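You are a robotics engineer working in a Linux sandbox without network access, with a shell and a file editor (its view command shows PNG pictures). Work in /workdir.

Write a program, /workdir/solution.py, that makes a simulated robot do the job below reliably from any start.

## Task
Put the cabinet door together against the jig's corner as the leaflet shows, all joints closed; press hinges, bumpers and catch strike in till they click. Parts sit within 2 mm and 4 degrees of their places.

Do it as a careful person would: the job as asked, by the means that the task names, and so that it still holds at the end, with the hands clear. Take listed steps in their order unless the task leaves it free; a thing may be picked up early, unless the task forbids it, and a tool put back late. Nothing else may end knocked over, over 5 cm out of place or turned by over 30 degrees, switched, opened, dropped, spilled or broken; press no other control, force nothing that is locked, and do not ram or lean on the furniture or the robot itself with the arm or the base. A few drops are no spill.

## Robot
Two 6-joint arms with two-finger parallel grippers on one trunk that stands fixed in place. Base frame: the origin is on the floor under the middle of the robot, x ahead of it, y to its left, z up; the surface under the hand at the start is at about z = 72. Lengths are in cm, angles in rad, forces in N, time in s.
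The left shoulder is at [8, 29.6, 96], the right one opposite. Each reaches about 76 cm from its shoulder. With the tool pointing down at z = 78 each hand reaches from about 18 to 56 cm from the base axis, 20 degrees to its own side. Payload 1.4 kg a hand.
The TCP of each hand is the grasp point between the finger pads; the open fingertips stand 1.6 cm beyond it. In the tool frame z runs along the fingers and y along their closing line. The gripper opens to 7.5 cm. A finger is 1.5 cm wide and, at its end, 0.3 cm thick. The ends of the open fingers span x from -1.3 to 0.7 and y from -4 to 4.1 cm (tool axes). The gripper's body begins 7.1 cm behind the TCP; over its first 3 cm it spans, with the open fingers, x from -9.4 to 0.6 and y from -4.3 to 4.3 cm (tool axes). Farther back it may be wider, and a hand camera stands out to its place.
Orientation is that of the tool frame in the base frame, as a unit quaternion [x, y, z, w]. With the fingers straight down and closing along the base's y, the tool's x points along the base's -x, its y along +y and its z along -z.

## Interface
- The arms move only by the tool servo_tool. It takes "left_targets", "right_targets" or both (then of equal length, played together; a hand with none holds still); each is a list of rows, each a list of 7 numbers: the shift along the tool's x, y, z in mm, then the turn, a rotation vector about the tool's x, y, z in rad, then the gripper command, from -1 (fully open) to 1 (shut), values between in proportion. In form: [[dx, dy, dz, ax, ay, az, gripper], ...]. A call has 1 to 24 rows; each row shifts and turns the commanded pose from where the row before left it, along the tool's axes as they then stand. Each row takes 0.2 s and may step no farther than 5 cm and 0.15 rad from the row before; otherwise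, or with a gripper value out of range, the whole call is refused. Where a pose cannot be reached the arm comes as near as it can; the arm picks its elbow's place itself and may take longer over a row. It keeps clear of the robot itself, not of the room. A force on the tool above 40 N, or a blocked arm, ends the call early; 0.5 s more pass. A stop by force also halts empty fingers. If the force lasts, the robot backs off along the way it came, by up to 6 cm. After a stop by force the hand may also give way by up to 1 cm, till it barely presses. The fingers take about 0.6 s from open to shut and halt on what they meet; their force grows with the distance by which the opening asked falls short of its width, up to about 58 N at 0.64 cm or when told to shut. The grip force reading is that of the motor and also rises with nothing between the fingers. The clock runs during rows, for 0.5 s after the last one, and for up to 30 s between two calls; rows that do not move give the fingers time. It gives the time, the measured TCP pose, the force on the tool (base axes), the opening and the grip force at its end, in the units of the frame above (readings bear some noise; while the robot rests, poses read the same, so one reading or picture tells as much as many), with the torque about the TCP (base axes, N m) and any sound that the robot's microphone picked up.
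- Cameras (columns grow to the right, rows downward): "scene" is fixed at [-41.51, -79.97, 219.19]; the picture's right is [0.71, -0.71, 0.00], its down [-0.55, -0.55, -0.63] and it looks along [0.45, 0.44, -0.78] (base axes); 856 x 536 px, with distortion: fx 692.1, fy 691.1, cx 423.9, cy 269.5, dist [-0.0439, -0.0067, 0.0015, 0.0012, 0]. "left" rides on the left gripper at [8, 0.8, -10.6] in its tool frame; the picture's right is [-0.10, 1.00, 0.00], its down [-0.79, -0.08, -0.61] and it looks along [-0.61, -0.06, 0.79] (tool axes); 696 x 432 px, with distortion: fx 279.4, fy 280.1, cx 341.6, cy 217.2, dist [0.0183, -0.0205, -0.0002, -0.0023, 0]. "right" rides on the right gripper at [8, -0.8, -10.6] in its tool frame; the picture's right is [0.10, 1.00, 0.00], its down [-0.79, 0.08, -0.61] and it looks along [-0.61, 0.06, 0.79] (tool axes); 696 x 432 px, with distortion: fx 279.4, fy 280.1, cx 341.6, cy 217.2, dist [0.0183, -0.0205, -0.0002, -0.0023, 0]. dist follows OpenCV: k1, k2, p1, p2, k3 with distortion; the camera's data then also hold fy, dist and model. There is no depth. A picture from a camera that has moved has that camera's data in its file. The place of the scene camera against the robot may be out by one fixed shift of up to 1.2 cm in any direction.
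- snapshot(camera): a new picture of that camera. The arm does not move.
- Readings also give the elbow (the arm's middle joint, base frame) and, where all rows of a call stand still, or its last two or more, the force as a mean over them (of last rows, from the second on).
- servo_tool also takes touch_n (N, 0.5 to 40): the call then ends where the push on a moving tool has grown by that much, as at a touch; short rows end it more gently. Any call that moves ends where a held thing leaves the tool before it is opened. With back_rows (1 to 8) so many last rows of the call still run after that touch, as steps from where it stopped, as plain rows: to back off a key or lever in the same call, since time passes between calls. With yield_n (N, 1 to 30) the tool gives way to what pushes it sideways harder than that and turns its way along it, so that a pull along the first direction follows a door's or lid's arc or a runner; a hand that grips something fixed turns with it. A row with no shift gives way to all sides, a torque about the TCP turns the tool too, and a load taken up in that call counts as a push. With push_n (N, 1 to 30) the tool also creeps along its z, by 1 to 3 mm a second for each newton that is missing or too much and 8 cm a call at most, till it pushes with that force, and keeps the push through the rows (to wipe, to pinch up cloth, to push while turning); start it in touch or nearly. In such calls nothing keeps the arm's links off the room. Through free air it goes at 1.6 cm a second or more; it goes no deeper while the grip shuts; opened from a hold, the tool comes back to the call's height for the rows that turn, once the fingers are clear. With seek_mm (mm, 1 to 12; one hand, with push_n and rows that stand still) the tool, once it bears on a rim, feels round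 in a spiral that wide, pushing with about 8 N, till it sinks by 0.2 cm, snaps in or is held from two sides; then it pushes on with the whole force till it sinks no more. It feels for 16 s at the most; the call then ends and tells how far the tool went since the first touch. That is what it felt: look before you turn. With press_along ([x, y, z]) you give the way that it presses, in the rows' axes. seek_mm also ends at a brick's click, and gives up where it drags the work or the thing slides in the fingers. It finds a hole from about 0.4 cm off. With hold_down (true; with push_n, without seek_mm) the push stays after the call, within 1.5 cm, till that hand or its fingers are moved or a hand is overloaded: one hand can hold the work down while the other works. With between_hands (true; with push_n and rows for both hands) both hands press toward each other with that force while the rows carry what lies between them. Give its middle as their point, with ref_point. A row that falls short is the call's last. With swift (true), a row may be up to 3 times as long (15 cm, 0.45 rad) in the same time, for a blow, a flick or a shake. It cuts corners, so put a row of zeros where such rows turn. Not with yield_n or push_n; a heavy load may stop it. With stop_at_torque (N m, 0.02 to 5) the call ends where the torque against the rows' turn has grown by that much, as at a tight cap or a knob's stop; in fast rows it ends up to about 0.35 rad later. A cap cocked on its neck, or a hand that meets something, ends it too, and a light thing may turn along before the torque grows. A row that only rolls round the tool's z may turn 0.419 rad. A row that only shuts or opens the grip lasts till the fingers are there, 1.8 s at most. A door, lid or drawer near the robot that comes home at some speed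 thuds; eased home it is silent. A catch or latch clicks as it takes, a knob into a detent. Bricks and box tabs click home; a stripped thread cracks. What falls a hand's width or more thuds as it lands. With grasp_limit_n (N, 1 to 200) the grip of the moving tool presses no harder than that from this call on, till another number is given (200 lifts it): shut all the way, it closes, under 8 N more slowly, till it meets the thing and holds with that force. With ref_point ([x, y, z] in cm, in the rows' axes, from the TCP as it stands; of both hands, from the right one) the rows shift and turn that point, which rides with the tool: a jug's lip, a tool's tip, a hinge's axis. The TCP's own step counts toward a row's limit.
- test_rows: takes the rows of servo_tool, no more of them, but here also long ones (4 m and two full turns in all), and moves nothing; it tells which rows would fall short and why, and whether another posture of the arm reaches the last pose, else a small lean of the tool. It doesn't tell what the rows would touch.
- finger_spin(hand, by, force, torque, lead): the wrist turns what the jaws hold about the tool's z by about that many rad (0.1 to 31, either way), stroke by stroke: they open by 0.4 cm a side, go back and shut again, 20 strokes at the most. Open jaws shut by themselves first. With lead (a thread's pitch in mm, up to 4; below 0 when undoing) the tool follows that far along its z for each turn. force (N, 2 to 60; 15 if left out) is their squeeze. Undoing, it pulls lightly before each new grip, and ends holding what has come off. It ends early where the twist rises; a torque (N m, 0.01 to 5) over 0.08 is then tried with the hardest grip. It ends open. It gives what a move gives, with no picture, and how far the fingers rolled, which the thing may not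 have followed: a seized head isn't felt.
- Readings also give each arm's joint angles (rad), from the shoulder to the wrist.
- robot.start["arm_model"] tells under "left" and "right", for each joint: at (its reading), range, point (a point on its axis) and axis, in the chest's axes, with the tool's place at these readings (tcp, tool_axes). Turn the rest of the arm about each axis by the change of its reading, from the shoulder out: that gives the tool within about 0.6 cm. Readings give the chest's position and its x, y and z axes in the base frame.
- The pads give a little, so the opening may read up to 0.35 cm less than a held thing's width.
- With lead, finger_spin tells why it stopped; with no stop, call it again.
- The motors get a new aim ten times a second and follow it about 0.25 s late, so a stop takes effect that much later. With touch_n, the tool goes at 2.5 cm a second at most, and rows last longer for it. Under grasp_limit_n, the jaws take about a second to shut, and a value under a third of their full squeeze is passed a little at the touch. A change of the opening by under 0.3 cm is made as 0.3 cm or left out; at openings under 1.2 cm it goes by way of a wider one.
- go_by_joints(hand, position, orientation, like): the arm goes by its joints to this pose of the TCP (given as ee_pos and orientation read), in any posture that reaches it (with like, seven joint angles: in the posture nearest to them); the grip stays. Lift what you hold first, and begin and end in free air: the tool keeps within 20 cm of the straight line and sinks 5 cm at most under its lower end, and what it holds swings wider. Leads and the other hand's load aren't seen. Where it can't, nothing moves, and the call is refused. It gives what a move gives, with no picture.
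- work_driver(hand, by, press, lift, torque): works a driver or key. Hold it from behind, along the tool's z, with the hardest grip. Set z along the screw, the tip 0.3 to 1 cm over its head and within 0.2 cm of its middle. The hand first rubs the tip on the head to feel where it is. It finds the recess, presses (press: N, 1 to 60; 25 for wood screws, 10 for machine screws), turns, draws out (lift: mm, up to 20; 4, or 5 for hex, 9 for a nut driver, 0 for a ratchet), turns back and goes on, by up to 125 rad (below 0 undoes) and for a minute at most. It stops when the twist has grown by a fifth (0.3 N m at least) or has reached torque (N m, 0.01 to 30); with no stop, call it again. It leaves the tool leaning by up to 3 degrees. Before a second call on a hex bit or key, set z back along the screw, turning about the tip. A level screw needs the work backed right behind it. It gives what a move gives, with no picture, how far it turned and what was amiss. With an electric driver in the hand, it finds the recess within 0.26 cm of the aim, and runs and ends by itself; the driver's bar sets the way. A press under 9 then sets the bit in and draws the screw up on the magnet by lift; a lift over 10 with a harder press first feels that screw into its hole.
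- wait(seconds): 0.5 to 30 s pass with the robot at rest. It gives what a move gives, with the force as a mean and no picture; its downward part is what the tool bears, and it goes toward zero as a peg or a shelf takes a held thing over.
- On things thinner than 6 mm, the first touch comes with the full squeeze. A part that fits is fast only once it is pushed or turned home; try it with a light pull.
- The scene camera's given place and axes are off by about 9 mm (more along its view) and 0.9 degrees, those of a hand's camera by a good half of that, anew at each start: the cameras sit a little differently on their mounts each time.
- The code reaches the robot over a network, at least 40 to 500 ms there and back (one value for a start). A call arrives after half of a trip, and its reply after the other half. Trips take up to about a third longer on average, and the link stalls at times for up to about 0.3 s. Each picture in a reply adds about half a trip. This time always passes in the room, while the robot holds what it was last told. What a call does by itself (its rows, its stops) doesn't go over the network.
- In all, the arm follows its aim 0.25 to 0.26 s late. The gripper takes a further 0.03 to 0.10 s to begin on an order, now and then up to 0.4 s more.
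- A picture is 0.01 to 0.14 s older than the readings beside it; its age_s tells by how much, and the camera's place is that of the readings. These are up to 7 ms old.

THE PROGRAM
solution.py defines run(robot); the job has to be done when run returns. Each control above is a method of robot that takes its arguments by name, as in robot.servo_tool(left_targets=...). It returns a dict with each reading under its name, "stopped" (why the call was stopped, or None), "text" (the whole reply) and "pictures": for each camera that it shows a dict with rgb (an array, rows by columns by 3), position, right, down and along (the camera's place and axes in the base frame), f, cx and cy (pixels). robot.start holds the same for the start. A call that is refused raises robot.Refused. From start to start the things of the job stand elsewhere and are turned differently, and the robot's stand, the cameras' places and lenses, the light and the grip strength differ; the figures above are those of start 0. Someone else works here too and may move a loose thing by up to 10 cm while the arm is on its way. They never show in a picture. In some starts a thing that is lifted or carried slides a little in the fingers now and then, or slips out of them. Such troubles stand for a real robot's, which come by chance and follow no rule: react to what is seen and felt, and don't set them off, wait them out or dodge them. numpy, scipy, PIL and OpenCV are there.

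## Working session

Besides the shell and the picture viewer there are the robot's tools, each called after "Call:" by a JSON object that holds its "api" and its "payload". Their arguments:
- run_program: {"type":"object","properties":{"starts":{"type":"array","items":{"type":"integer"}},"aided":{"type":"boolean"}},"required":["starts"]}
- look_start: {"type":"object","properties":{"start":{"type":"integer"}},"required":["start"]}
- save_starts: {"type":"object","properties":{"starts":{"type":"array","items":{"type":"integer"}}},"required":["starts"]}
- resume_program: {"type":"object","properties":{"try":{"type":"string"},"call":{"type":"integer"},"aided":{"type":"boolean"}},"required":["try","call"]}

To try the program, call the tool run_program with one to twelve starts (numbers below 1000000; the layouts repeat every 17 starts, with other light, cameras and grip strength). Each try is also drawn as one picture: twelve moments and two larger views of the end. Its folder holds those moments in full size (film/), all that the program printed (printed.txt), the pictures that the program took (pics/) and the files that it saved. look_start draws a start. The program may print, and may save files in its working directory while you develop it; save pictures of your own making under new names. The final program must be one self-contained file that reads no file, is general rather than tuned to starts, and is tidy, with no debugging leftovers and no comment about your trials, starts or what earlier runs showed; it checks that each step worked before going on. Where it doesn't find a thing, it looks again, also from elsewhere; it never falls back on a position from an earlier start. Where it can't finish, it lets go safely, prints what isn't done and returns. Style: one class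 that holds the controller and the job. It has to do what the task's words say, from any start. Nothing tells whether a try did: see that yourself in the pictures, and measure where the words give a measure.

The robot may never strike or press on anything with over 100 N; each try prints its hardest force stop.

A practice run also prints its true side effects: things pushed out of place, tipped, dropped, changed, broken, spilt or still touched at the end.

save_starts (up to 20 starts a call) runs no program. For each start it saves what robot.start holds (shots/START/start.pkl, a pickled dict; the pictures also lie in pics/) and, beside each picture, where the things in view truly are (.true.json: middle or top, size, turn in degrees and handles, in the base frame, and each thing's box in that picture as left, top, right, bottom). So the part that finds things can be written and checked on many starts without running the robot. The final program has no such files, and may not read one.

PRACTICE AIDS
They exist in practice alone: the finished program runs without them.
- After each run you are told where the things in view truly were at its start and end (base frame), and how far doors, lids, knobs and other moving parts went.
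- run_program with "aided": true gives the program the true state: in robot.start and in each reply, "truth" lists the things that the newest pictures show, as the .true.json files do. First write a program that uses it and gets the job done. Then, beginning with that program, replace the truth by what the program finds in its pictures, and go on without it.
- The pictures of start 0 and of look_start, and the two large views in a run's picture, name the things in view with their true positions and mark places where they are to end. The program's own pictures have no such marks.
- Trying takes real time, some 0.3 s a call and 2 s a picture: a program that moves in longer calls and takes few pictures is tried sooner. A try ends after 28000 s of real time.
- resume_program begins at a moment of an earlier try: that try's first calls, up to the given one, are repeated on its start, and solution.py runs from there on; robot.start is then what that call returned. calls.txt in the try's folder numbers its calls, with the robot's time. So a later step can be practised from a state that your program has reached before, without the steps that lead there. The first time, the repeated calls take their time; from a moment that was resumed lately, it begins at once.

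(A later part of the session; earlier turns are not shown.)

```bash
cd /workdir; grep -v "find \|^$\|^   " runs/043_start122/printed.txt | sed -n '/###/,$p' | sed 's/  */ /g; s/\[ /[/g' | cut -c1-170 | head -60; echo;  grep -v "find \|^$\|^   " runs/043_start104/printed.txt | sed -n '/###/,$p' | sed 's/  */ /g; s/\[ /[/g' | cut -c1-170 | head -12; echo; grep -v "find \|^$\|^   " runs/043_start103/printed.txt | sed -n '/###/,$p' | sed 's/  */ /g; s/\[ /[/g' | cut -c1-170 | head -12
```

```text
### hinge 68.1 [15.88 -54.44 1.44] [-0.62 -0.73 -0.3 ]
[181] loosen [inf inf inf inf inf inf] [[1.3, 3.2], [0.0, 3.5], [-1.3, 3.2], [-2.5, 2.5], [-3.2, 1.3], [-3.5, 0.0]]
[181] FAILED RuntimeError('no hand gets at the hinge')
[197] again hinge 0.86 [16.02 -54.68 1.35]
[197] loosen [23.21 23.44 23.45 23.45 23.54 23.57] [[-5.0, 0.0], [-2.5, -2.5], [-4.6, 1.9], [-2.5, 2.5], [-3.5, 0.0], [-3.2, -1.3]]
[197] fingertips 1 [0.51 -0.63 -0.58] 29.5
[207] fit hinge 0.71 0.73 [-0.02 0.29 0. -0. 0. -0.01] [15.99 -54.39 1.35]
[214] touched 0.1537940841343408 1.7839336 [-0.02 1.32 0.92 0.06 2.24 1.93]
[220] dragged [-5. 0. 0.] [-6.39 0.19 -2.35 -0. 0.07 0.01]
[240] again hinge 0.0 [9.45 -54.19 1.49]
[240] loosen [23.13 23.18 23.24 23.9 23.94 24.07] [[-4.5, 0.0], [-4.2, 1.7], [-4.2, -1.7], [-3.2, 3.2], [-5.5, -2.3], [-4.2, 4.2]]
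[240] fingertips 1 [0.51 -0.63 -0.58] 32.8
[262] fit hinge 0.67 0.65 [0.01 0.14 0. -0. 0. -0.01] [15.82 -54.4 1.37]
[266] touched -0.19630456745284786 1.7445221 [-0.02 1.31 0.95 0.04 2.24 1.93]
[271] dragged [-4.5 0. 0. ] [-5.56 0.1 -2.05 -0. 0.05 0. ]
[292] again hinge 0.0 [10.29 -54.31 1.28]
[292] loosen [27.62 28.85 inf inf inf inf] [[-11.5, 0.0], [-14.0, 0.0], [0.0, 5.5], [-2.1, 5.1], [-5.5, 0.0], [-5.1, -2.1]]
[292] fingertips 1 [0.51 -0.63 -0.58] 32.8
[314] fit hinge 0.58 0.48 [-0.29 0.02 0. -0. 0. -0.03] [15.53 -54.34 1.58]
[321] touched -0.0905402192883491 1.8488504 [-0.02 1.3 0.96 0.04 2.24 1.93]
[331] dragged [-11.5 0. 0. ] [-12.58 0.17 -2.12 0. 0.06 0.01]
[352] again hinge 0.0 [3.29 -54.12 1.78]
[352] plan hinge l inf = inf+2.2+inf+inf GOAL [-2.2 -6. 1.9] 1.0 z [-0.88 0.07 -0.47] [-0.26 0. 0.97] cam 0.9 0.3 w 1.7 3.7 SKEW -50
[352] loosen [23.77 23.83 24.63 24.65 24.88 25. ] [[-6.5, 0.0], [-6.0, -2.5], [-7.4, -3.1], [-4.6, -4.6], [-5.7, -5.7], [-4.6, 4.6]]
[352] fingertips 1 [0.51 -0.63 -0.58] 32.7
[377] fit hinge 0.59 0.56 [-0.24 -0.33 0. 0. 0. -0.05] [15.42 -54.66 1.34]
[388] touched -0.10195087314470808 1.89492 [-0.02 1.27 1.04 -0.01 2.24 1.92]
[395] dragged [-6.5 0. 0. ] [-7.65 0.26 -2.21 0.01 0.05 0.01]
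[417] again hinge 0.0 [7.7 -54.3 1.36]
[417] loosen [24.77 24.79 24.94 25.05 25.32 25.64] [[-7.5, 0.0], [-6.9, -2.9], [-5.3, -5.3], [-5.3, 5.3], [-2.9, -6.9], [-8.3, -3.4]]
[417] fingertips 1 [0.51 -0.63 -0.58] 32.9
[443] fit hinge 0.67 0.65 [-0.24 -0.17 0. 0. 0. -0.03] [15.34 -54.54 1.32]
[449] touched -0.21343592138467837 1.715923 [-0.02 1.29 1. 0.02 2.24 1.93]
[457] dragged [-7.5 0. 0. ] [-8.38 0.2 -1.94 0.01 0.05 0.01]
[478] again hinge 0.0 [7.15 -54.3 1.03]
[478] plan hinge l inf = inf+2.2+inf+inf GOAL [-2.2 -6. 1.9] 1.0 z [-0.87 0.09 -0.49] [-0.26 0. 0.97] cam 0.9 0.3 w 1.7 3.7 SKEW -50
[478] loosen [24.42 24.69 25.2 26.2 26.3 26.32] [[-7.9, -3.3], [-6.0, -6.0], [-3.3, -7.9], [-9.2, -3.8], [-7.1, -7.1], [-12.0, 0.0]]
[478] fingertips 0 [0.5 0.71 -0.5 ] inf
[478] FAILED RuntimeError('no hand can bear down on the hinge')
[506] again hinge 0.91 [15.16 -54.69 1.44]
[506] plan hinge l inf = inf+2.2+inf+inf GOAL [-2.2 -6. 1.9] 1.0 z [-0.87 0.08 -0.49] [-0.26 0. 0.97] cam 0.9 0.3 w 1.7 3.7 SKEW -50
[506] loosen [22.52 22.55 22.56 22.78 22.82 23.1 ] [[-3.5, 0.0], [-3.2, -1.3], [-3.2, 1.3], [-5.0, 0.0], [-4.6, -1.9], [-4.6, 1.9]]
[506] fingertips 1 [0.67 -0.3 -0.68] 20.6
[519] fit hinge 0.49 0.45 [-0.06 0.04 0. 0. 0. 0. ] [15.1 -54.65 1.44]
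[532] touched -0.47901461734817996 1.916724 [-0.11 1.33 0.77 0.14 1.79 0.55]
[537] dragged [-3.5 0. 0. ] [-4.42 0.25 -1.84 0.01 0.03 0. ]
[555] again hinge 0.01 [10.76 -54.37 1.54]
[555] plan hinge l inf = inf+2.2+inf+inf GOAL [-2.2 -6. 1.9] 1.0 z [-0.9 -0.06 -0.43] [-0.26 0. 0.97] cam 0.9 0.3 w 1.7 3.1 SKEW -40
[555] loosen [23.47 23.5 23.53 23.54 23.74 24. ] [[-4.2, 1.7], [-4.5, 0.0], [-6.0, 0.0], [-5.5, -2.3], [-3.2, -3.2], [-4.2, -1.7]]
[555] fingertips 1 [0.54 -0.09 -0.84] 20.9
[573] fit hinge 0.82 0.86 [0.2 -0.12 0. 0. 0. -0. ] [15.33 -54.74 1.39]
[583] touched -0.10873192218978822 2.0734186 [-0.08 1.33 0.77 0.36 1.61 -1.92]
[589] dragged [-4.16 1.72 0. ] [-5.45 1.72 -2.39 0. 0.06 -0.01]
[601] again hinge 0.0 [9.92 -53.15 1.53]
[601] plan hinge l inf = inf+2.2+inf+inf GOAL [-2.2 -6. 1.9] 1.0 z [-0.86 0.01 -0.51] [-0.26 0. 0.97] cam 0.9 0.3 w 1.7 3.1 SKEW -40
[601] loosen [23.12 23.17 23.7 23.78 23.86 24.11] [[-5.5, 0.0], [-5.1, -2.1], [-7.0, 0.0], [-3.9, -3.9], [-6.5, -2.7], [-3.9, 3.9]]
[601] fingertips 1 [0.54 -0.09 -0.84] 22.0
[619] fit hinge 0.92 0.85 [0.11 -0.12 0. 0. 0. -0.02] [14.89 -54.65 1.36]
[624] touched -0.30950975758299926 1.769873 [-0.07 1.29 0.86 0.3 1.61 -1.91]
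[630] dragged [-5.5 0. 0. ] [-6.45 0.18 -1.93 0.01 0.04 0. ]

### bumper 67.0 [17.23 -39.28 -0.15] [-0.2 -0.98 0. ]
[236] loosen [25.21 25.76 26.14 31.48 32.64 inf] [[-6.9, -2.9], [-7.1, -7.1], [-7.5, 0.0], [-0.0, -7.5], [-0.0, -10.0], [1.5, 0.0]]
[236] fingertips 1 [0.69 0.4 -0.6 ] 33.2
[251] fit bumper 0.69 0.52 [-0.11 0.31 0. 0. 0. 0. ] [17.12 -38.97 0.1 ]
[259] touched 0.04287427547720801 0.7980326 [-0.03 1.44 0.78 -0.02 1.1 1.22]
[268] dragged [-6.93 -2.87 0. ] [-7.57 -2.88 -1.47 -0.01 0.03 0. ]
[285] again bumper 0.0 [9.19 -41.92 0.11]
[285] plan bumper r 48.5 = 15.6+6.0+1.1+25.8 stage [-19. -55.4 0.1] 0.0 z [0.63 0.31 -0.71] [-0. -0. -1.] cam -0.7 0.0 w 2.0 0.9 SKEW 10
[309] fit bumper 0.67 0.45 [0. -0.06 0. 0. -0. 0.07] [15.69 -39.71 0.1 ]
[328] ground -0.06360598835661979
[330] fit bumper 0.71 0.47 [0.21 0.11 -0.1 -0. 0. 0.1 ] [15.89 -39.6 -0.06]
[353] FAILED RuntimeError("the fingers don't get round the bumper")

### catch strike 65.1 [15.43 -50.13 0.22] [0. 0. 1.]
[197] plan catch strike r 25.5 = 12.2+0.1+1.8+11.2 stage [-19. -48.5 0.2] 1.0 z [0.66 -0.25 -0.71] [0.35 0.61 -0.71] cam -0.7 -0.7 w 1.8 1.1 
[210] fit catch strike 0.46 0.44 [0.03 -0.04 0. 0. 0. 0. ] [15.46 -50.16 0.22]
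[222] closed 1.62 [-0.03 0.02 -0.08 0. -0. -0. ]
[225] fit catch strike 0.26 0.43 [0. -0.01 0.09 0.01 0.02 -0. ] [15.22 -50.17 3.69]
[225] in hand False 1.62 [-0.88 0. 1.18]
[233] fit catch strike 0.44 0.61 [0.01 0. 0.07 -0.01 0.01 0. ] [-19.3 -48.25 3.05]
[233] in hand True 1.62 [-0.9 0. 1.1]
[238] put 0.3 [0.16 0.21 0.33 0.04 -0.01 -0. ]
###> catch strike 30.9 [-18.83 -48.29 0.2 ] [0. 0. 1.]
### bumper 54.0 [-5.49 -17.61 0.81] [-0.19 -0.98 0. ]
[243] loosen [5.22 5.23 5.84 5.85 5.87 6.1 ] [[0.0, 2.0], [0.8, 1.8], [-1.3, 3.2], [0.0, 3.5], [1.3, 3.2], [-2.5, 2.5]]
```

```bash
cd /workdir; ls; ls dev dev/src; wc -l dev/src/*; cat solution.py
```

```text
dev
pics
runs
shots
solution.py
start0
v
dev:
G.pkl
__pycache__
a1.py
an1.py
an2.py
ba0.py
ba1.py
bu1.py
build.sh
bund.pkl
c1.py
c2.py
c3.py
c42.py
cache
cam.py
core0.py
d1.py
d2.py
d3.py
d4.py
d5.py
data.py
devbot.py
devrun.py
door.py
door_old.py
e.py
e1.pkl
e1.py
e2.pkl
e2.py
e3.py
e4.py
e41.py
e42.py
e43.py
e44.py
e45.py
e46.py
e47.py
e48.py
e5.py
e6.py
ed.py
eq.pkl
ev1.py
ev2.py
f1.py
f2.py
f3.py
fin2.py
fin3.py
finger.py
fingers.pkl
fit0.py
g1.py
g2.py
g3.py
g4.py
g5.py
g6.py
g7.py
gr1.py
gr2.py
gr3.py
h0.pkl
h1.py
h2.py
h3.py
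h4.py
h5.py
h6.py
h7.py
h8.py
ins.sh
ins2.py
jig0.pkl
k1.py
kin.py
lay.pkl
lay.py
lg.sh
m1.py
m2.py
m3.py
m4.py
m5.py
m6.py
m7.py
m8.py
m9.py
mem.py
mont.py
o1.txt
o2.txt
o3.txt
o4.txt
p1.py
p2.py
p3.py
p4.py
p5.py
p6.py
proxy.py
q1.py
q2.py
q3.py
q4.py
r1.py
r2.py
r3.py
s1.py
src
src_bak1
src_bak10
src_bak11
src_bak2
src_bak3
src_bak4
src_bak5
src_bak6
src_bak7
src_bak8
src_bak9
stub_whole.py
t1.py
t10.py
t11.py
t2.py
t3.py
t4.py
t5.py
t6.py
t7.py
t8.py
t9.py
v1.py
v2.py
v3.py
view.py
w1.pkl
w1.txt
w2.pkl
w2.txt
wide.py
z1.py
z2.py

dev/src:
00_head.py
10_robot.py
15_parts.py
20_pictures.py
25_fit.py
30_find.py
40_plan.py
50_class.py
60_handle.py
99_run.py
    81 dev/src/00_head.py
   159 dev/src/10_robot.py
   127 dev/src/15_parts.py
   247 dev/src/20_pictures.py
   131 dev/src/25_fit.py
   260 dev/src/30_find.py
   197 dev/src/40_plan.py
   201 dev/src/50_class.py
   884 dev/src/60_handle.py
     4 dev/src/99_run.py
  2291 total
import sys; sys.path.insert(0,'/workdir/dev')
from devrun import *
def run(robot):
    j=DoorJob(Rec(robot)); keep(j); LIMIT[0]=2400
    n=int(os.getcwd().split('start')[-1])%17
    try:
        j.calibrate_cameras(); j.calibrate_arms(); j.survey(); j.checkpoint('cal')
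        def radial(t):
            m=apply(t.pose,[t.kind.middle])[0]
            return min(length((m-(base_of(a)@forward(a.hand,a.joints)[0])[:3,3])[:2]) for a in j.arms)
        hw=sorted([t for t in j.things if t.kind in HARDWARE],key=radial)[::-1]
        print([(t.kind.name,round(radial(t),1)) for t in hw])
        if n==6:
            t=max(j.all(PLANK),key=lambda t:t.pose[1,3]); k,goal,offs,_=DOOR[4]
            s=j.fetch(t,pose(offs)@goal,np.zeros(1),aside=True); j.put(s.arm,s.release)
        for t in hw[:3]:
            _,stile,seat=next(r for r in SEATS if r[0] is t.kind)
            goal=next(r[1] for r in DOOR if r[0] is stile)@pose([seat])@pose(.4*Z*(t.kind is not HINGE))
            print('###',t.kind.name,round(radial(t),1),t.pose[:3,3],t.pose[:3,2])
            try:
                if radial(t)>63 or n in (2,3):
                    if radial(t)>63: j.attempt(j.put_aside,t)
                else: j.loosen(t,goal,3.5 if t.kind is HINGE else 2)
            except RuntimeError as e: print('ERR',e)
            print('###>',t.kind.name,round(radial(t),1),t.pose[:3,3],t.pose[:3,2])
        for a in j.arms: j.park(a)
    except (Exception,Late): traceback.print_exc(file=sys.stdout)
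    things(j);print('\n'*40+'END')
```

```bash
cd /workdir/dev; cp -r src src_bak12; cat src/60_handle.py | head -520
```

```text
    def survey(self):
        """Finds all parts and whatever is in the way, and lets the boards improve the calibration."""
        views = self.left.views + self.right.views
        leaflet = best_fit(LEAFLET, pose(grid([2], [-13, -11.5, -10], [BENCH])), views, loose(0.3, 0, 0, 1), 1)[0]
        self.things, self.wall = [thing_at(JIG, np.eye(4)), thing_at(LEAFLET, leaflet)], find_wall(views)
        self.anchors = self.things[:1]
        for kind in (*BOARDS, BLOCK):
            frame, score = self.spot(kind, views, BENCH_LOW, BENCH_HIGH, 3)[0]
            if score > 0.4:
                self.things.append(thing_at(kind, frame))
        for arm in self.arms:
            self.register(arm, [thing for thing in self.things[2:] if (thing.pose[1, 3] > 0) == (arm is self.left)])
        self.clutter = clutter(views, self.things, self.wall)
        views += self.sweep()
        for kind in (*BOARDS, *HARDWARE):
            if len(self.all(kind)) < (*BOARDS, *HARDWARE).count(kind):
                self.things.append(self.find(kind, views, BENCH_LOW, BENCH_HIGH) or self.search(kind))
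                self.clutter = clutter(views, self.things, self.wall)

    def others(self, *without):
        return [thing for thing in self.things if not any(thing is other for other in without)]

    def all(self, kind):
        return [thing for thing in self.things if thing.kind is kind]

    def sweep(self, distance=27):
        """Pictures of the whole bench from above."""
        return [view for spot in SWEEP for view in self.look(spot + np.zeros(3), distance)]

    def plain(self, kind, views, *without):
        """The views without the known things that could be taken for one of this kind."""
        alike = [thing for thing in self.others(*without) if thing.kind.colour in LOOK_ALIKE[kind.colour]]
        pieces = [piece for thing in alike for piece in placed(thing.kind, thing.pose)]
        pieces += FENCES + RACK if kind.colour == WOOD else wall_pieces(self.wall) if kind.colour != RUBBER else []
        return [masked(view, pieces) for view in views]

    def spot(self, kind, views, low, high, count):
        """Poses within these bounds at which the views seem to show a new thing of this kind, with their scores, the best first."""
        plain, fits = self.plain(kind, views), []
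        ground = self.heights(self.things[:2] if kind.rims is not None else [thing for thing in self.things if thing.kind.rims is not None])
        if kind is not HINGE:
            ground = np.where(self.clutter > 3.5, self.clutter, np.maximum(ground, 0.2 if kind is PLANK else BENCH))
        for guess in proposals(kind, plain, low, high, ground, count):
            if kind.rims is None:
                guesses = likely_poses(kind, plain, guess, 2.5 if kind is HINGE else 1)
            else:
                guesses = list(guess @ turned(Z, [0, 180][:2 // len(kind.turns)]))
                if self.step:  # once boards have been carried, one may have fallen onto something
                    guesses += [resting(kind, guess, self.heights(self.things)) for guess in guesses]
            fits.append(max((judged(kind, guess, views, plain) for guess in guesses), key=lambda fit: fit[1]))
        return sorted(fits, key=lambda fit: -fit[1])

    def find(self, kind, views, low, high, least=0.55):
        """A new thing of this kind within these bounds, or None. What the views leave in doubt gets a closer look."""
        best = None
        for frame, score in self.spot(kind, views, low, high, 4):
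            self.note("find", kind.name, round(score, 2), frame[:3, 3], frame[:3, 2])
            if 0.3 < score < 0.66 and least < 0.6:
                middle = apply(frame, [kind.middle])[0]
                frame, score = self.spot(kind, self.look(middle, viewing_distance(kind), 2), middle[:2] - 3, middle[:2] + 3, 1)[0]
                self.note(" close", round(score, 2), frame[:3, 3], frame[:3, 2])
            if score > least:
                best, least = thing_at(kind, frame), score
        return best

    def search(self, kind):
        for distance, least in ((32, 0.52), (24, 0.4)):
            thing = self.find(kind, self.sweep(distance), BENCH_LOW, BENCH_HIGH, least)
            if thing:
                return thing
        raise RuntimeError(f"no {kind.name} is seen")

    def find_again(self, thing):
        """Looks for a thing where it was last, then round there, then all over the bench."""
        kind, middle = thing.kind, apply(thing.pose, [thing.kind.middle])[0] * [1, 1, 0] + Z
        views = self.look(middle, viewing_distance(kind) + 2, 2)
        if kind.rims is None:
            frame, score = judged(kind, thing.pose, views, self.plain(kind, views, thing))
            self.note("again", kind.name, round(score, 2), frame[:3, 3])
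            if score > 0.64:
                thing.pose = frame
                return
        elif self.confirm(thing, views, least=0.75) and marks_seen(kind, thing.pose, views) > -0.15:
            return
        others = self.things = self.others(thing)
        try:
            low, high = np.maximum(middle[:2] - 13, BENCH_LOW), np.minimum(middle[:2] + 13, BENCH_HIGH)
            thing.pose = (self.find(kind, views, low, high) or self.search(kind)).pose
        finally:
            self.things = [*others, thing]

    # ------------------------------------------------------------ moving about and looking

    def heights(self, things):
        heights = np.full_like(self.clutter, BENCH)
        for thing in things:
            raise_map(heights, thing)
        return heights

    def relief(self, *without):
        """The height map of the bench, as grown() gives it, without these things and those in the hands."""
        return grown(np.maximum(self.clutter, self.heights(self.others(*without, self.left.held, self.right.held))))

    def travel(self, arm, goal):
        """Takes a hand through free air to a pose, with the other one out of its way."""
        other = self.right if arm is self.left else self.left
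        if not other.parked:
            self.park(other)
        self.go(arm, goal)

    def go(self, arm, goal):
        load = apply(inv(arm.grasp), outline(arm.held.kind)) if arm.held else None
        for _ in range(3):
            arm.trim = arm.trim / 2
            free = self.move((arm, *route(arm, self.relief(), goal, load)[1:]), pace=2.5 if arm.held else 4)
            self.check_hold(arm)
            if self.reply["stopped"]:
                raise RuntimeError(f"the {arm.hand} hand was {self.reply['stopped']}")
            if length(arm.tool[:3, 3] - goal[:3, 3]) > 1.5:
                self.rest(arm)
            if length(arm.tool[:3, 3] - goal[:3, 3]) <= 1.5:
                return
            self.note("OFF", twist_between(goal, arm.tool), free)
            if free:
                self.anchor(arm)
        raise RuntimeError(f"the {arm.hand} hand doesn't get where it is sent")

    def check_hold(self, arm):
        if arm.held and arm.opening < 0.5:
            raise RuntimeError(f"the {arm.held.kind.name} has slipped out")

    def look(self, point, distance, count=1):
        """Pictures of a point from about this distance, from as steeply above as can be, each from another side."""
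        relief, views = self.relief(), []
        attitudes, distances = np.tile(ATTITUDES, (2, 1, 1)), np.repeat([distance, distance + 7], len(ATTITUDES))
        stands = pose(point) @ attitudes @ pose(-np.array([8, 0, -10.6]) - np.outer(distances, SIGHT))
        sights = apply(attitudes, [SIGHT])[:, 0]
        rays_back = point + 0.5 * Z - sights[:, None] * np.arange(1, 12)[:, None]
        costs = 8 * (1 + sights[:, 2]) + distances / 3 + 3 * (under(relief, rays_back)[..., 0] > rays_back[..., 2]).any(1)
        costs = np.where(stands[:, 2, 3] > 6, costs, np.inf)
        costs = costs + [np.where(room(arm, relief, stands, arm.opening, in_flight=True) > 0.45, strain(arm, stands), np.inf)
                         for arm in self.arms]
        for _ in range(count):
            effort = [np.abs(joints_for(arm, stands) - arm.joints).max(1) / 2 + arm.parked for arm in self.arms]
            side, best = np.unravel_index((costs + effort).argmin(), costs.shape)
            if np.isinf(costs[side, best]):
                break
            self.travel(self.arms[side], stands[best])
            views.append(self.snapshot(self.arms[side]))
            costs += 6 * np.exp(-(length(sights - sights[best]) / 0.5) ** 2)
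        return views

    def refit(self, thing, views, freedom, reach=0.6, least=None):
        """The pose near a thing's own that new pictures show it at, or None if they don't show it with this least score."""
        kind = exposed(thing, self.relief(thing))
        if kind.rims is not None:
            hardware = [piece for other in self.things if other.kind.rims is None for piece in placed(other.kind, other.pose)]
            views = [masked(view, hardware) for view in views]
        plain = self.plain(kind, views, thing)
        frame, score, share = fitted(kind, thing.pose, views, plain, freedom, reach)
        if kind.rims is None and max(project(view, apply(frame, kind.points))[1].mean() for view in plain) < 0.4:
            score = max(score, share - 0.17)
        if kind.rims is not None and score < 0.6 and len(views) > 1:
            frame, score = max((frame, score), consensus(kind, frame, views, freedom), key=lambda fit: fit[1])
            self.note("  consensus %.2f>%.2f" % (share, score))
        if kind.rims is not None and score < 0.6 and not thing.home:
            # The board may have slid along itself or, as two views can tell, have come to lie on something.
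            slid = frame @ pose(np.outer([-1.8, -0.9, 0, 0.9, 1.8], kind.lengthwise))
            other, better = best_fit(kind, slid, views, np.r_[freedom, (len(views) > 1) * loose(0, 0.5, 5, 0)], reach)
            self.note("  slid %.2f>%.2f" % (score, better), twist_between(frame, other))
            if better > score + 0.15:
                frame, score = other, better
        self.note("  fit", thing.kind.name, round(score, 2), round(share, 2), twist_between(thing.pose, frame), frame[:3, 3])
        return frame if score > (least or (0.28 if kind.rims is None else 0.48)) else None

    def confirm(self, thing, views, freedom=None, **options):
        """Updates a thing's pose from new pictures; true if it is there."""
        if freedom is None:
            freedom = loose(0.6, 0, 0, 4 if thing.kind.rims is not None else 10 * (abs(thing.pose[2, 2]) < 0.9 or thing.kind is HINGE))
        frame = self.refit(thing, views, freedom, **options)
        if frame is not None:
            shift_to(thing, frame)
        return frame is not None

    def correction(self, view, spot):
        """The small move that puts a view right, by what it shows round a spot of the jig and of the boards fast in it."""
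        rims = []
        for thing in self.anchors:
            points, directions = np.moveaxis(exposed(thing, self.relief(thing)).rims, 1, 0)
            rims.append(np.stack([apply(thing.pose, points) - spot, directions @ thing.pose[:3, :3].T], 1))
        hiding = [piece for thing in self.others(*self.anchors) for piece in placed(thing.kind, thing.pose)]
        frame, share = fit_edges(SimpleNamespace(colour=WOOD, rims=np.concatenate(rims), lengthwise=0 * X), pose(spot), [masked(view, hiding)],
                                 loose(0.2, 0.25, 0.4, 0.4), 0.5)
        self.note("  anchor %.2f" % share, twist_between(pose(spot), frame) * np.repeat([1, 57], 3))
        return pose(spot) @ inv(frame) if share > 0.35 else np.eye(4)

    def gauge(self, thing, arm=None):
        """Measures where a board lies in the jig, from where this hand is or else from above."""
        def shown(views, reach, least):
            for view in views:
                view.pose = self.correction(view, thing.pose[:3, 3]) @ view.pose
            return self.confirm(thing, views, reach=reach, least=least)

        if not (arm and shown([self.snapshot(arm)], 0.6, 0.58) or shown(self.look(thing.pose[:3, 3], 24, 2), 1.2, 0.3 if thing.home else 0.42)):
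            raise RuntimeError(f"the {thing.kind.name} isn't where it was")
        if tilted(thing.pose):
            raise RuntimeError(f"the {thing.kind.name} doesn't lie flat")

    def note(self, *words):
        print(f"[{self.reply['time']:.0f}]", *words)

    # ------------------------------------------------------------ carrying

    def stages(self, thing, relief):
        """Poses at which the thing could be put down for a new grip: on flat, free places before the robot.

        Hardware stays off the jig, but it may wait on the finished door: a bumper on the planks, the rest on the rails.
        """
        kind, places = thing.kind, grid(np.arange(-24, 0, 2.5), np.arange(-55.4, 26, 2.3), [0])
        places[:, 2] = under(relief, places)[:, 0]
        places = places[under(relief, places)[:, 5] < places[:, 2] + 0.7]
        x, _, z = places.T
        on_door = self.all(CATCH_STILE)[0].home & (np.abs(x + 11.5) < 3) & (np.abs(z - (1.22 if kind is BUMPER else 1.9)) < 0.05)
        on_floor, chosen = np.isclose(z, BENCH, atol=0.01) | np.isclose(z, 0, atol=0.01), []
        for index, rest in enumerate(kind.rests[:2 if kind is BUMPER else None]):
            poses = pose(places)[:, None] @ turned(Z, np.arange(0, 360, 30)) @ rest
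            points, feet = apply(poses, outline(kind)), apply(rest, outline(kind))[:, 2] < 0.3
            ground = under(relief, points) - z[:, None, None, None]
            fits = on_floor[:, None] & (points[..., 0].min(-1) > -29) & (kind.rims is not None or ~near_jig(points, 2.5))
            fits |= on_door[:, None] & (index == 0)
            fits &= (ground[..., 3].max(-1) < 0.05) & (ground[..., feet, 0].min(-1) > -0.05)
            worth = np.where(fits.any(1), fits.mean(1), -9) - 0.02 * length(places - apply(base_of(self.left), [[37, 0, 72]]))
            for _ in range(5):
                best = worth.argmax()
                chosen.append(poses[best][fits[best]])
                worth[length(places - places[best]) < max(9, length(kind.points[:, :2]).max())] = -99
        return np.concatenate(chosen)

    def plan(self, thing, goals, penalties, aside=False, skews=(0,), spacing=7.5):
        """The first step of the cheapest way to one of the goals: the hand, its grasp and opening, and where to let go.

        A thing that is to go aside, or is taken askew by one of these angles about the vertical, is only laid down again.
        """
        kind, (grasps, costs, widths) = thing.kind, grasps_of(thing.kind, spacing)
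        relief, around = self.relief(thing), self.relief()
        turns, blind, (lie, sink) = kind.turns, 6 if kind is HINGE else 14, levelled(thing)
        goals, penalties = (goals[:, None] @ turns).reshape(-1, 4, 4), np.repeat(penalties, len(turns))
        failures = np.zeros((2, 1, len(grasps)))
        for step in thing.tried:
            unlike = length(twist_between(step.grasp, grasps) * np.repeat([0.7, 3], 3))
< truncated lines 252-278 >
... relief)
            between_holds = holding(stages, relief, 1.1, 1)
            stops, holds = np.concatenate([goals, stages]), np.concatenate([holds, between_holds], 1)
            retakes = between_holds + blind * (kind.rims is None) * (1 + (stages[:, None] @ grasps)[..., 2, :3] @ RAY) ** 2 + costs + 8
            remaining = np.r_[penalties, np.full(len(stages), np.inf)]
            for _ in range(3):
                remaining[len(goals):] = (retakes + (holds + remaining[:, None]).min(1)[:, None]).min((0, 2))
            remaining[:len(goals)] += np.inf if aside or skew else 0
            remaining[(skew != 0) & (np.abs(stops[:, 2, 2] - thing.pose[2, 2]) > 0.3)] = np.inf
        total = first[:, None] + holds + remaining[:, None]
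        side, stop, grasp = np.unravel_index(total.argmin(), total.shape)
        spare, start = np.unravel_index(takes[side, :, :, grasp].argmin(), takes.shape[1:3])
        self.note("plan", kind.name, self.arms[side].hand[0], "%.1f = %.1f+%.1f+%.1f+%.1f" % (total.min(), first[side, grasp] - costs[grasp], costs[grasp], holds[side, stop, grasp], remaining[stop]), "GOAL" if stop < len(goals) else "stage", stops[stop][:3, 3].round(1), stops[stop][2, 2].round(1),
                  "z", (starts[start] @ grasps[grasp])[:3, 2].round(2), (stops[stop] @ grasps[grasp])[:3, 2].round(2), "cam", (starts[start] @ grasps[grasp])[2, 0].round(1), (stops[stop] @ grasps[grasp])[2, 0].round(1), "w", widths[grasp], spares[spare].round(1), "SKEW %d" % skew if skew else "")
        if np.isinf(total.min()):
            return None
        return SimpleNamespace(thing=thing, arm=self.arms[side], grasp=grasps[grasp],
                               take=inv(thing.pose) @ pose(-sink * Z) @ starts[start] @ grasps[grasp],
                               width=widths[grasp], opening=widths[grasp] + spares[spare],
                               askew=skew != 0, release=stops[stop], last=stop < len(goals), cost=total.min())

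    def descend(self, arm, goal, height):
        """Brings the tool straight down to the goal, correcting it at this height; returns how far off it stays."""
        self.move((arm, pose(height * Z) @ goal), pace=1)
        self.settle(arm, pose(height * Z) @ goal)
        self.move((arm, goal), pace=0.4)
        return length(arm.tool[:3, 3] - goal[:3, 3])

    def hover(self, arm, tool, height):
        """The pose this high over another. Where the arm's reach ends, it is drawn back in the fingers' plane, or else lower."""
        rises, backs = grid(np.linspace(height, 2, 8), [0, 0.15, -0.15, 0.3, -0.3, 0.5, -0.5]).T
        poses = pose(np.outer(rises, Z) + np.outer(rises * backs, unit(np.cross(tool[:3, 1], Z)))) @ tool
        return poses[np.argmax(slack(joints_for(arm, poses)) > 0.04)]

    def touch(self, arm, tool):
        """Lowers the tool till it bears lightly on what it should meet at this pose; returns how much higher that is."""
        self.descend(arm, pose(-0.6 * Z) @ tool, 1.3)
        if arm.tool[2, 3] < tool[2, 3] - 0.35:
            self.move((arm, pose(-1.1 * Z) @ tool), pace=0.4)
        return arm.tool[2, 3] - tool[2, 3]

    def relax(self, arm):
        """Takes the force off the tool where it is."""
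        arm.lead = np.zeros(6)
        self.move((arm, arm.tool))

    def lift(self, arm, height):
        self.move((arm, self.hover(arm, arm.tool, height)), pace=1)

    def sight(self, thing, step):
        """Brings the hand over a thing and measures it; returns the last view, or None if the thing isn't there.

        A board is seen from higher up first, to have its ends in view; from close by its marks show which way round it lies.
        """
        arm, kind, tool = step.arm, thing.kind, thing.pose @ step.take
        height = max(5 + 2.5 * min(tool[2, 0], 0), top_of(thing) + 1 - tool[2, 3] - lowest(tool))
        for higher in [0] if kind.rims is None else [8, 0]:
            self.travel(arm, self.hover(arm, tool, height + higher))
            view = self.snapshot(arm)
            if not self.confirm(thing, [view], loose(0.6, 0.1, 2, 10) if kind is HINGE else None):
                return None
        if not near_goal(thing) and marks_seen(kind, thing.pose, [view]) < -0.15:
            self.note("TURNED ROUND", kind.name)
            thing.pose = thing.pose @ turned(Z, 180)
        return view

    def pick(self, thing, step):
        """Takes a thing as planned; false if it lies too far from where the plan had it."""
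        arm, before, kind, self.step = step.arm, thing.pose, thing.kind, step
        self.set_fingers(step.opening, arm)
        for looked in (False, True):
            view = self.sight(thing, step)
            if not view and not looked:
                self.find_again(thing)
            if length(twist_between(before, thing.pose) * [1, 1, 0, 2.5, 2.5, 2.5]) > 0.7:
                return False
            if view:
                break
        tool, heights = thing.pose @ step.take, apply(thing.pose, kind.points)[:, 2]
        tips = tool[2, 3] + lowest(tool)
        height = min(heights.max() - tips, 1.5) + 0.4
        if kind is BUMPER and tips < heights.min() + 0.6:
            self.descend(arm, tool, height)
            thing.pose = pose(self.touch(arm, pose((heights.min() - tips) * Z) @ tool) * Z) @ thing.pose
            self.note(" ground", thing.pose[2, 3] - before[2, 3])
            self.confirm(thing, [self.snapshot(arm), *[view] * bool(view)], loose(0.4, 0.05, 0, 10 * (abs(thing.pose[2, 2]) < 0.9)))
            tool, height = thing.pose @ step.take, 0.6
        self.descend(arm, tool, height)
        trim = arm.trim
        if self.settle(arm, tool, 0.15) > (0.7 if tips < heights.min() + 0.7 else 0.5):
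            raise RuntimeError(f"the fingers don't get round the {kind.name}")
        if arm.tool[2, 3] > tool[2, 3] + 0.2 and tips < heights.min() + 0.7:  # the fingertips stand on the ground
            tool, arm.trim = pose((arm.tool[2, 3] - tool[2, 3] - 0.1) * Z) @ tool, trim
            self.note(" stands", tool[2, 3] + lowest(tool) - tips)
            self.move((arm, pose(0.2 * Z) @ tool))
        off = inv(tool) @ arm.tool
        self.set_fingers(0, arm)
        self.note(" closed", arm.opening, twist_between(tool, arm.tool))
        excess = arm.opening + 0.1 - step.width
        if not (abs(excess) < 1 if step.askew else (-0.14 if step.width == 1.4 else -0.35) < excess < 0.35):
            self.set_fingers(step.opening, arm)
            raise RuntimeError(f"the fingers missed the {kind.name}")
        arm.held, arm.grasp, arm.origin = thing, step.grasp @ pose(off[:3, 3] * (X + Z), rotvec(off) * Y), tool @ inv(step.grasp)
        if near_goal(thing):  # it has to come out of the grooves before it can rise
            out = pose(np.minimum((thing.goal - thing.pose)[:3, 3] - [1, 1.3, 0], 0) * (X + Y))
            arm.origin = out @ arm.origin
            self.move((arm, out @ arm.tool), pace=0.4)
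        self.lift(arm, 4)
        self.check_grasp(arm)
        return True

    def check_grasp(self, arm):
        """Measures how the thing lies in the fingers. How far a small one is from the camera cannot be seen."""
        thing, zero = arm.held, np.zeros(3)
        size = length(thing.kind.points).max()
        pivot = 0.08 if size > 2 else 0.05 * (1 - (arm.grasp[2, :3] @ RAY) ** 2)
        freedom = np.array([[*0.3 * np.cross(Y, RAY), *zero], [*min(0.3, size / 50) * RAY, *zero], [*0.03 * Y, *zero],
                            [*zero, *0.005 * X], [*zero, *pivot * Y], [*zero, *0.005 * Z]]) @ np.kron(np.eye(2), arm.tool[:3, :3].T)
        freedom = freedom @ carried(apply(arm.tool, [Z])[0], thing.pose[:3, 3]).T
        found = self.confirm(thing, [self.snapshot(arm)], freedom, least=0.55 if thing.kind is HINGE else None)
        arm.grasp = inv(thing.pose) @ arm.tool
        self.note(" in hand", found, arm.opening, arm.grasp[:3, 3])
        self.check_hold(arm)

    def release(self, arm):
        """Lets go of the held thing where it is, and lifts the hand clear."""
        self.relax(arm)
        thing, arm.held = arm.held, None
        self.set_fingers(arm.opening + 0.7, arm)
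        self.lift(arm, np.clip(top_of(thing) - arm.tool[2, 3] + 3, 4, 6))

    def put(self, arm, place):
        thing = arm.held
        self.travel(arm, self.hover(arm, place @ arm.grasp, 3))
        self.check_grasp(arm)
        higher = self.touch(arm, place @ arm.grasp)
        self.note(" put", round(higher, 2), twist_between(place, thing.pose))
        self.release(arm)
        thing.pose = nudged(place, twist_between(place, thing.pose) * [1, 1, 0, 0, 0, 1])

    def fetch(self, thing, goals, penalties, aside=False):
        """Takes a thing in a grasp that gets it to one of the goals, putting it down on the way as needed."""
        for count in range(8):
            points = apply(thing.pose, thing.kind.points)
            thing.pose = pose(max(under(self.relief(thing), points)[:, 0].min() - points[:, 2].min(), 0) * Z) @ thing.pose
            step = self.plan(thing, goals, penalties, aside)
            if step is None and thing.kind.rims is None:
                step = self.plan(thing, goals, penalties, aside, np.arange(-60, 61, 10), 3)
            if step is None:
                self.loosen(thing, goals, count + (3.5 if thing.kind is HINGE else 1.5))
            elif self.pick(thing, step):
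                if step.last or aside:
                    return step
                self.put(step.arm, step.release)
                if step.askew:
                    self.find_again(thing)
        raise RuntimeError(f"no hand gets the {thing.kind.name} to its place")

    def loosen(self, thing, goals, least):
        """Moves a thing that no hand can take to a goal, by at least this much, to the nearest place where one can."""
        kind, relief = thing.kind, self.relief(thing)
        grasps, costs, widths = grasps_of(kind, 7.5)
        shifts = np.multiply.outer(least + np.array([0, 1.5, 3.5, 6, 8.5]), apply(turned(Z, np.arange(0, 360, 22.5)), [X])).reshape(-1, 3)
        edge = apply(thing.pose, outline(kind))
        edge = edge[under(relief, edge)[:, 1] < edge[:, 2] + 0.5]
        swept = edge + np.multiply.outer(np.linspace(0.4, 1, 6), shifts)[:, :, None]
        ground = under(relief, edge)[:, 0].max()
        shifts = shifts[(under(relief, swept)[..., 1].max((0, 2)) < ground + 0.05) & (swept[-1, :, :, 0].min(1) > -30)]
        tools, efforts = (thing.pose @ kind.turns)[:, None] @ grasps, []
        level = (np.abs(tools[..., 2, 1]) < 0.3) & (tools[..., 2, 2] < -0.4)
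        for arm in self.arms:
            ends = awkwardness(arm, relief, (goals[:, None] @ kind.turns).reshape(-1, 1, 4, 4) @ grasps, widths[0] + 0.35)
            further = np.broadcast_to(costs + ends.min(0, initial=15), level.shape)[level]
            efforts.append(awkwardness(arm, relief, pose(shifts)[:, None] @ tools[level], widths[0] + 1.1) + further)
        efforts = np.min(efforts, (0, 2), initial=np.inf) + 0.6 * length(shifts)
        self.note(" loosen", np.sort(efforts)[:6], shifts[efforts.argsort()][:6, :2].round(1).tolist())
        if np.isinf(efforts.min(initial=np.inf)):
            raise RuntimeError(f"no hand gets at the {kind.name}")
        self.drag(thing, shifts[efforts.argmin()])
        self.find_again(thing)

    # ------------------------------------------------------------ hardware

    def insert(self, step, stile, seat):
        """Feels the held part into its hole, a point in the stile's frame, by drawing it across toward the jig's corner.

        Where it catches, it is rocked in under a rising push.
        """
        arm, thing, before = step.arm, step.arm.held, self.clicks
        tip, upright = thing.kind.points[:, 2].min() * Z, pose(turn=rotvec(inv(stile.pose) @ step.release))
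        above = self.hover(arm, step.release @ arm.grasp, 3)
        if stile.kind is CATCH_STILE:
            self.travel(arm, above)
            self.gauge(stile, arm)
        self.travel(arm, above)
        self.check_grasp(arm)
        closing = unit((step.release @ arm.grasp)[:3, 1] * (X + Y))
        way, side, _ = turned(Z, np.clip((np.degrees(np.arctan2(closing[0], -closing[1])) + 45) % 180 - 45, 15, 75))[:3, :3].T
        frame, aim = stile.pose, np.zeros(3)

        def tool_at(shift, turn=(0, 0, 0)):
            return pose(shift + aim) @ frame @ pose(seat, turn) @ upright @ pose(-tip) @ arm.grasp

        def offset():
            return apply(thing.pose, [tip])[0] - apply(frame, [seat])[0]

        def depth():
            return level - apply(thing.pose, [tip])[0, 2]

        def rock_in():
            turns = np.radians([0 * Z, 5 * Z, -5 * Z, 3 * side, 3 * way, -3 * way, -3 * side, 0 * Z])
            for push, turn in zip((3.5, 5, 6, 7, 7, 7, 7, 2.5), turns):
                if depth() > -0.42 * tip[2] or self.clicks > before or push > 6 and depth() < 0.1:
                    return
                self.move((arm, tool_at(offset() - aim - 0.5 * Z, turn)), pace=0.4, force=0.3 * way - push * Z)
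                self.note(" wiggled", push, offset() @ np.array([way, side, Z]).T, "%.2f" % depth())

        self.touch(arm, tool_at(-0.9 * way))
        for attempt, aside in enumerate((0, 0, 0.12, -0.12, 0, 0.24, -0.24, 0.36, -0.36)):
            view = self.snapshot(arm)
            seen = self.refit(stile, [view], loose(0.4, 0.4, 0.5, 1))
            frame = frame if seen is None else seen
            if attempt == 0:
                thing.pose = pose(-offset()[2] * Z) @ thing.pose
                self.confirm(thing, [view], np.array([[*0.3 * np.cross(closing, Z), 0, 0, 0]]), reach=0.4)
                arm.grasp, level = inv(thing.pose) @ arm.tool, apply(thing.pose, [tip])[0, 2]
            start = aside * side - 0.35 * way
            self.note(" at", offset() @ np.array([way, side, Z]).T, "way", way, "turn", np.degrees(rotvec(thing.pose @ inv(frame @ upright))))
            self.relax(arm)
            self.move((arm, pose(0.6 * Z) @ arm.tool, tool_at(start + 0.5 * (side + way) + 1.2 * Z), tool_at(start + 0.5 * Z),
                       tool_at(start - 0.15 * Z)), pace=0.4)
            self.note(" touched", aside, offset() @ np.array([way, side, Z]).T, "%.2f" % depth())
            self.move((arm, tool_at(start - 0.3 * Z)), force=0.7 * way - 2 * Z)
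            for drag in (1.3, 2, 3):
                self.move((arm, tool_at(start + drag * 0.45 * way - 0.45 * Z)), pace=0.1, force=drag * way - 2 * Z)
                self.note(" swept", offset() @ np.array([way, side, Z]).T, "%.2f" % depth())
                if depth() > 0.12 or drag > 1.3 and offset() @ way < 0.5:
                    rock_in()
                if depth() > 0.12 or offset() @ way > 0.5:
                    break
            self.check_hold(arm)
            if depth() > (0.5 if thing.kind is HINGE else 0.22) or self.clicks > before:
                shift_to(stile, pose(np.minimum(offset(), 0) * (X + Y)) @ stile.pose)
```

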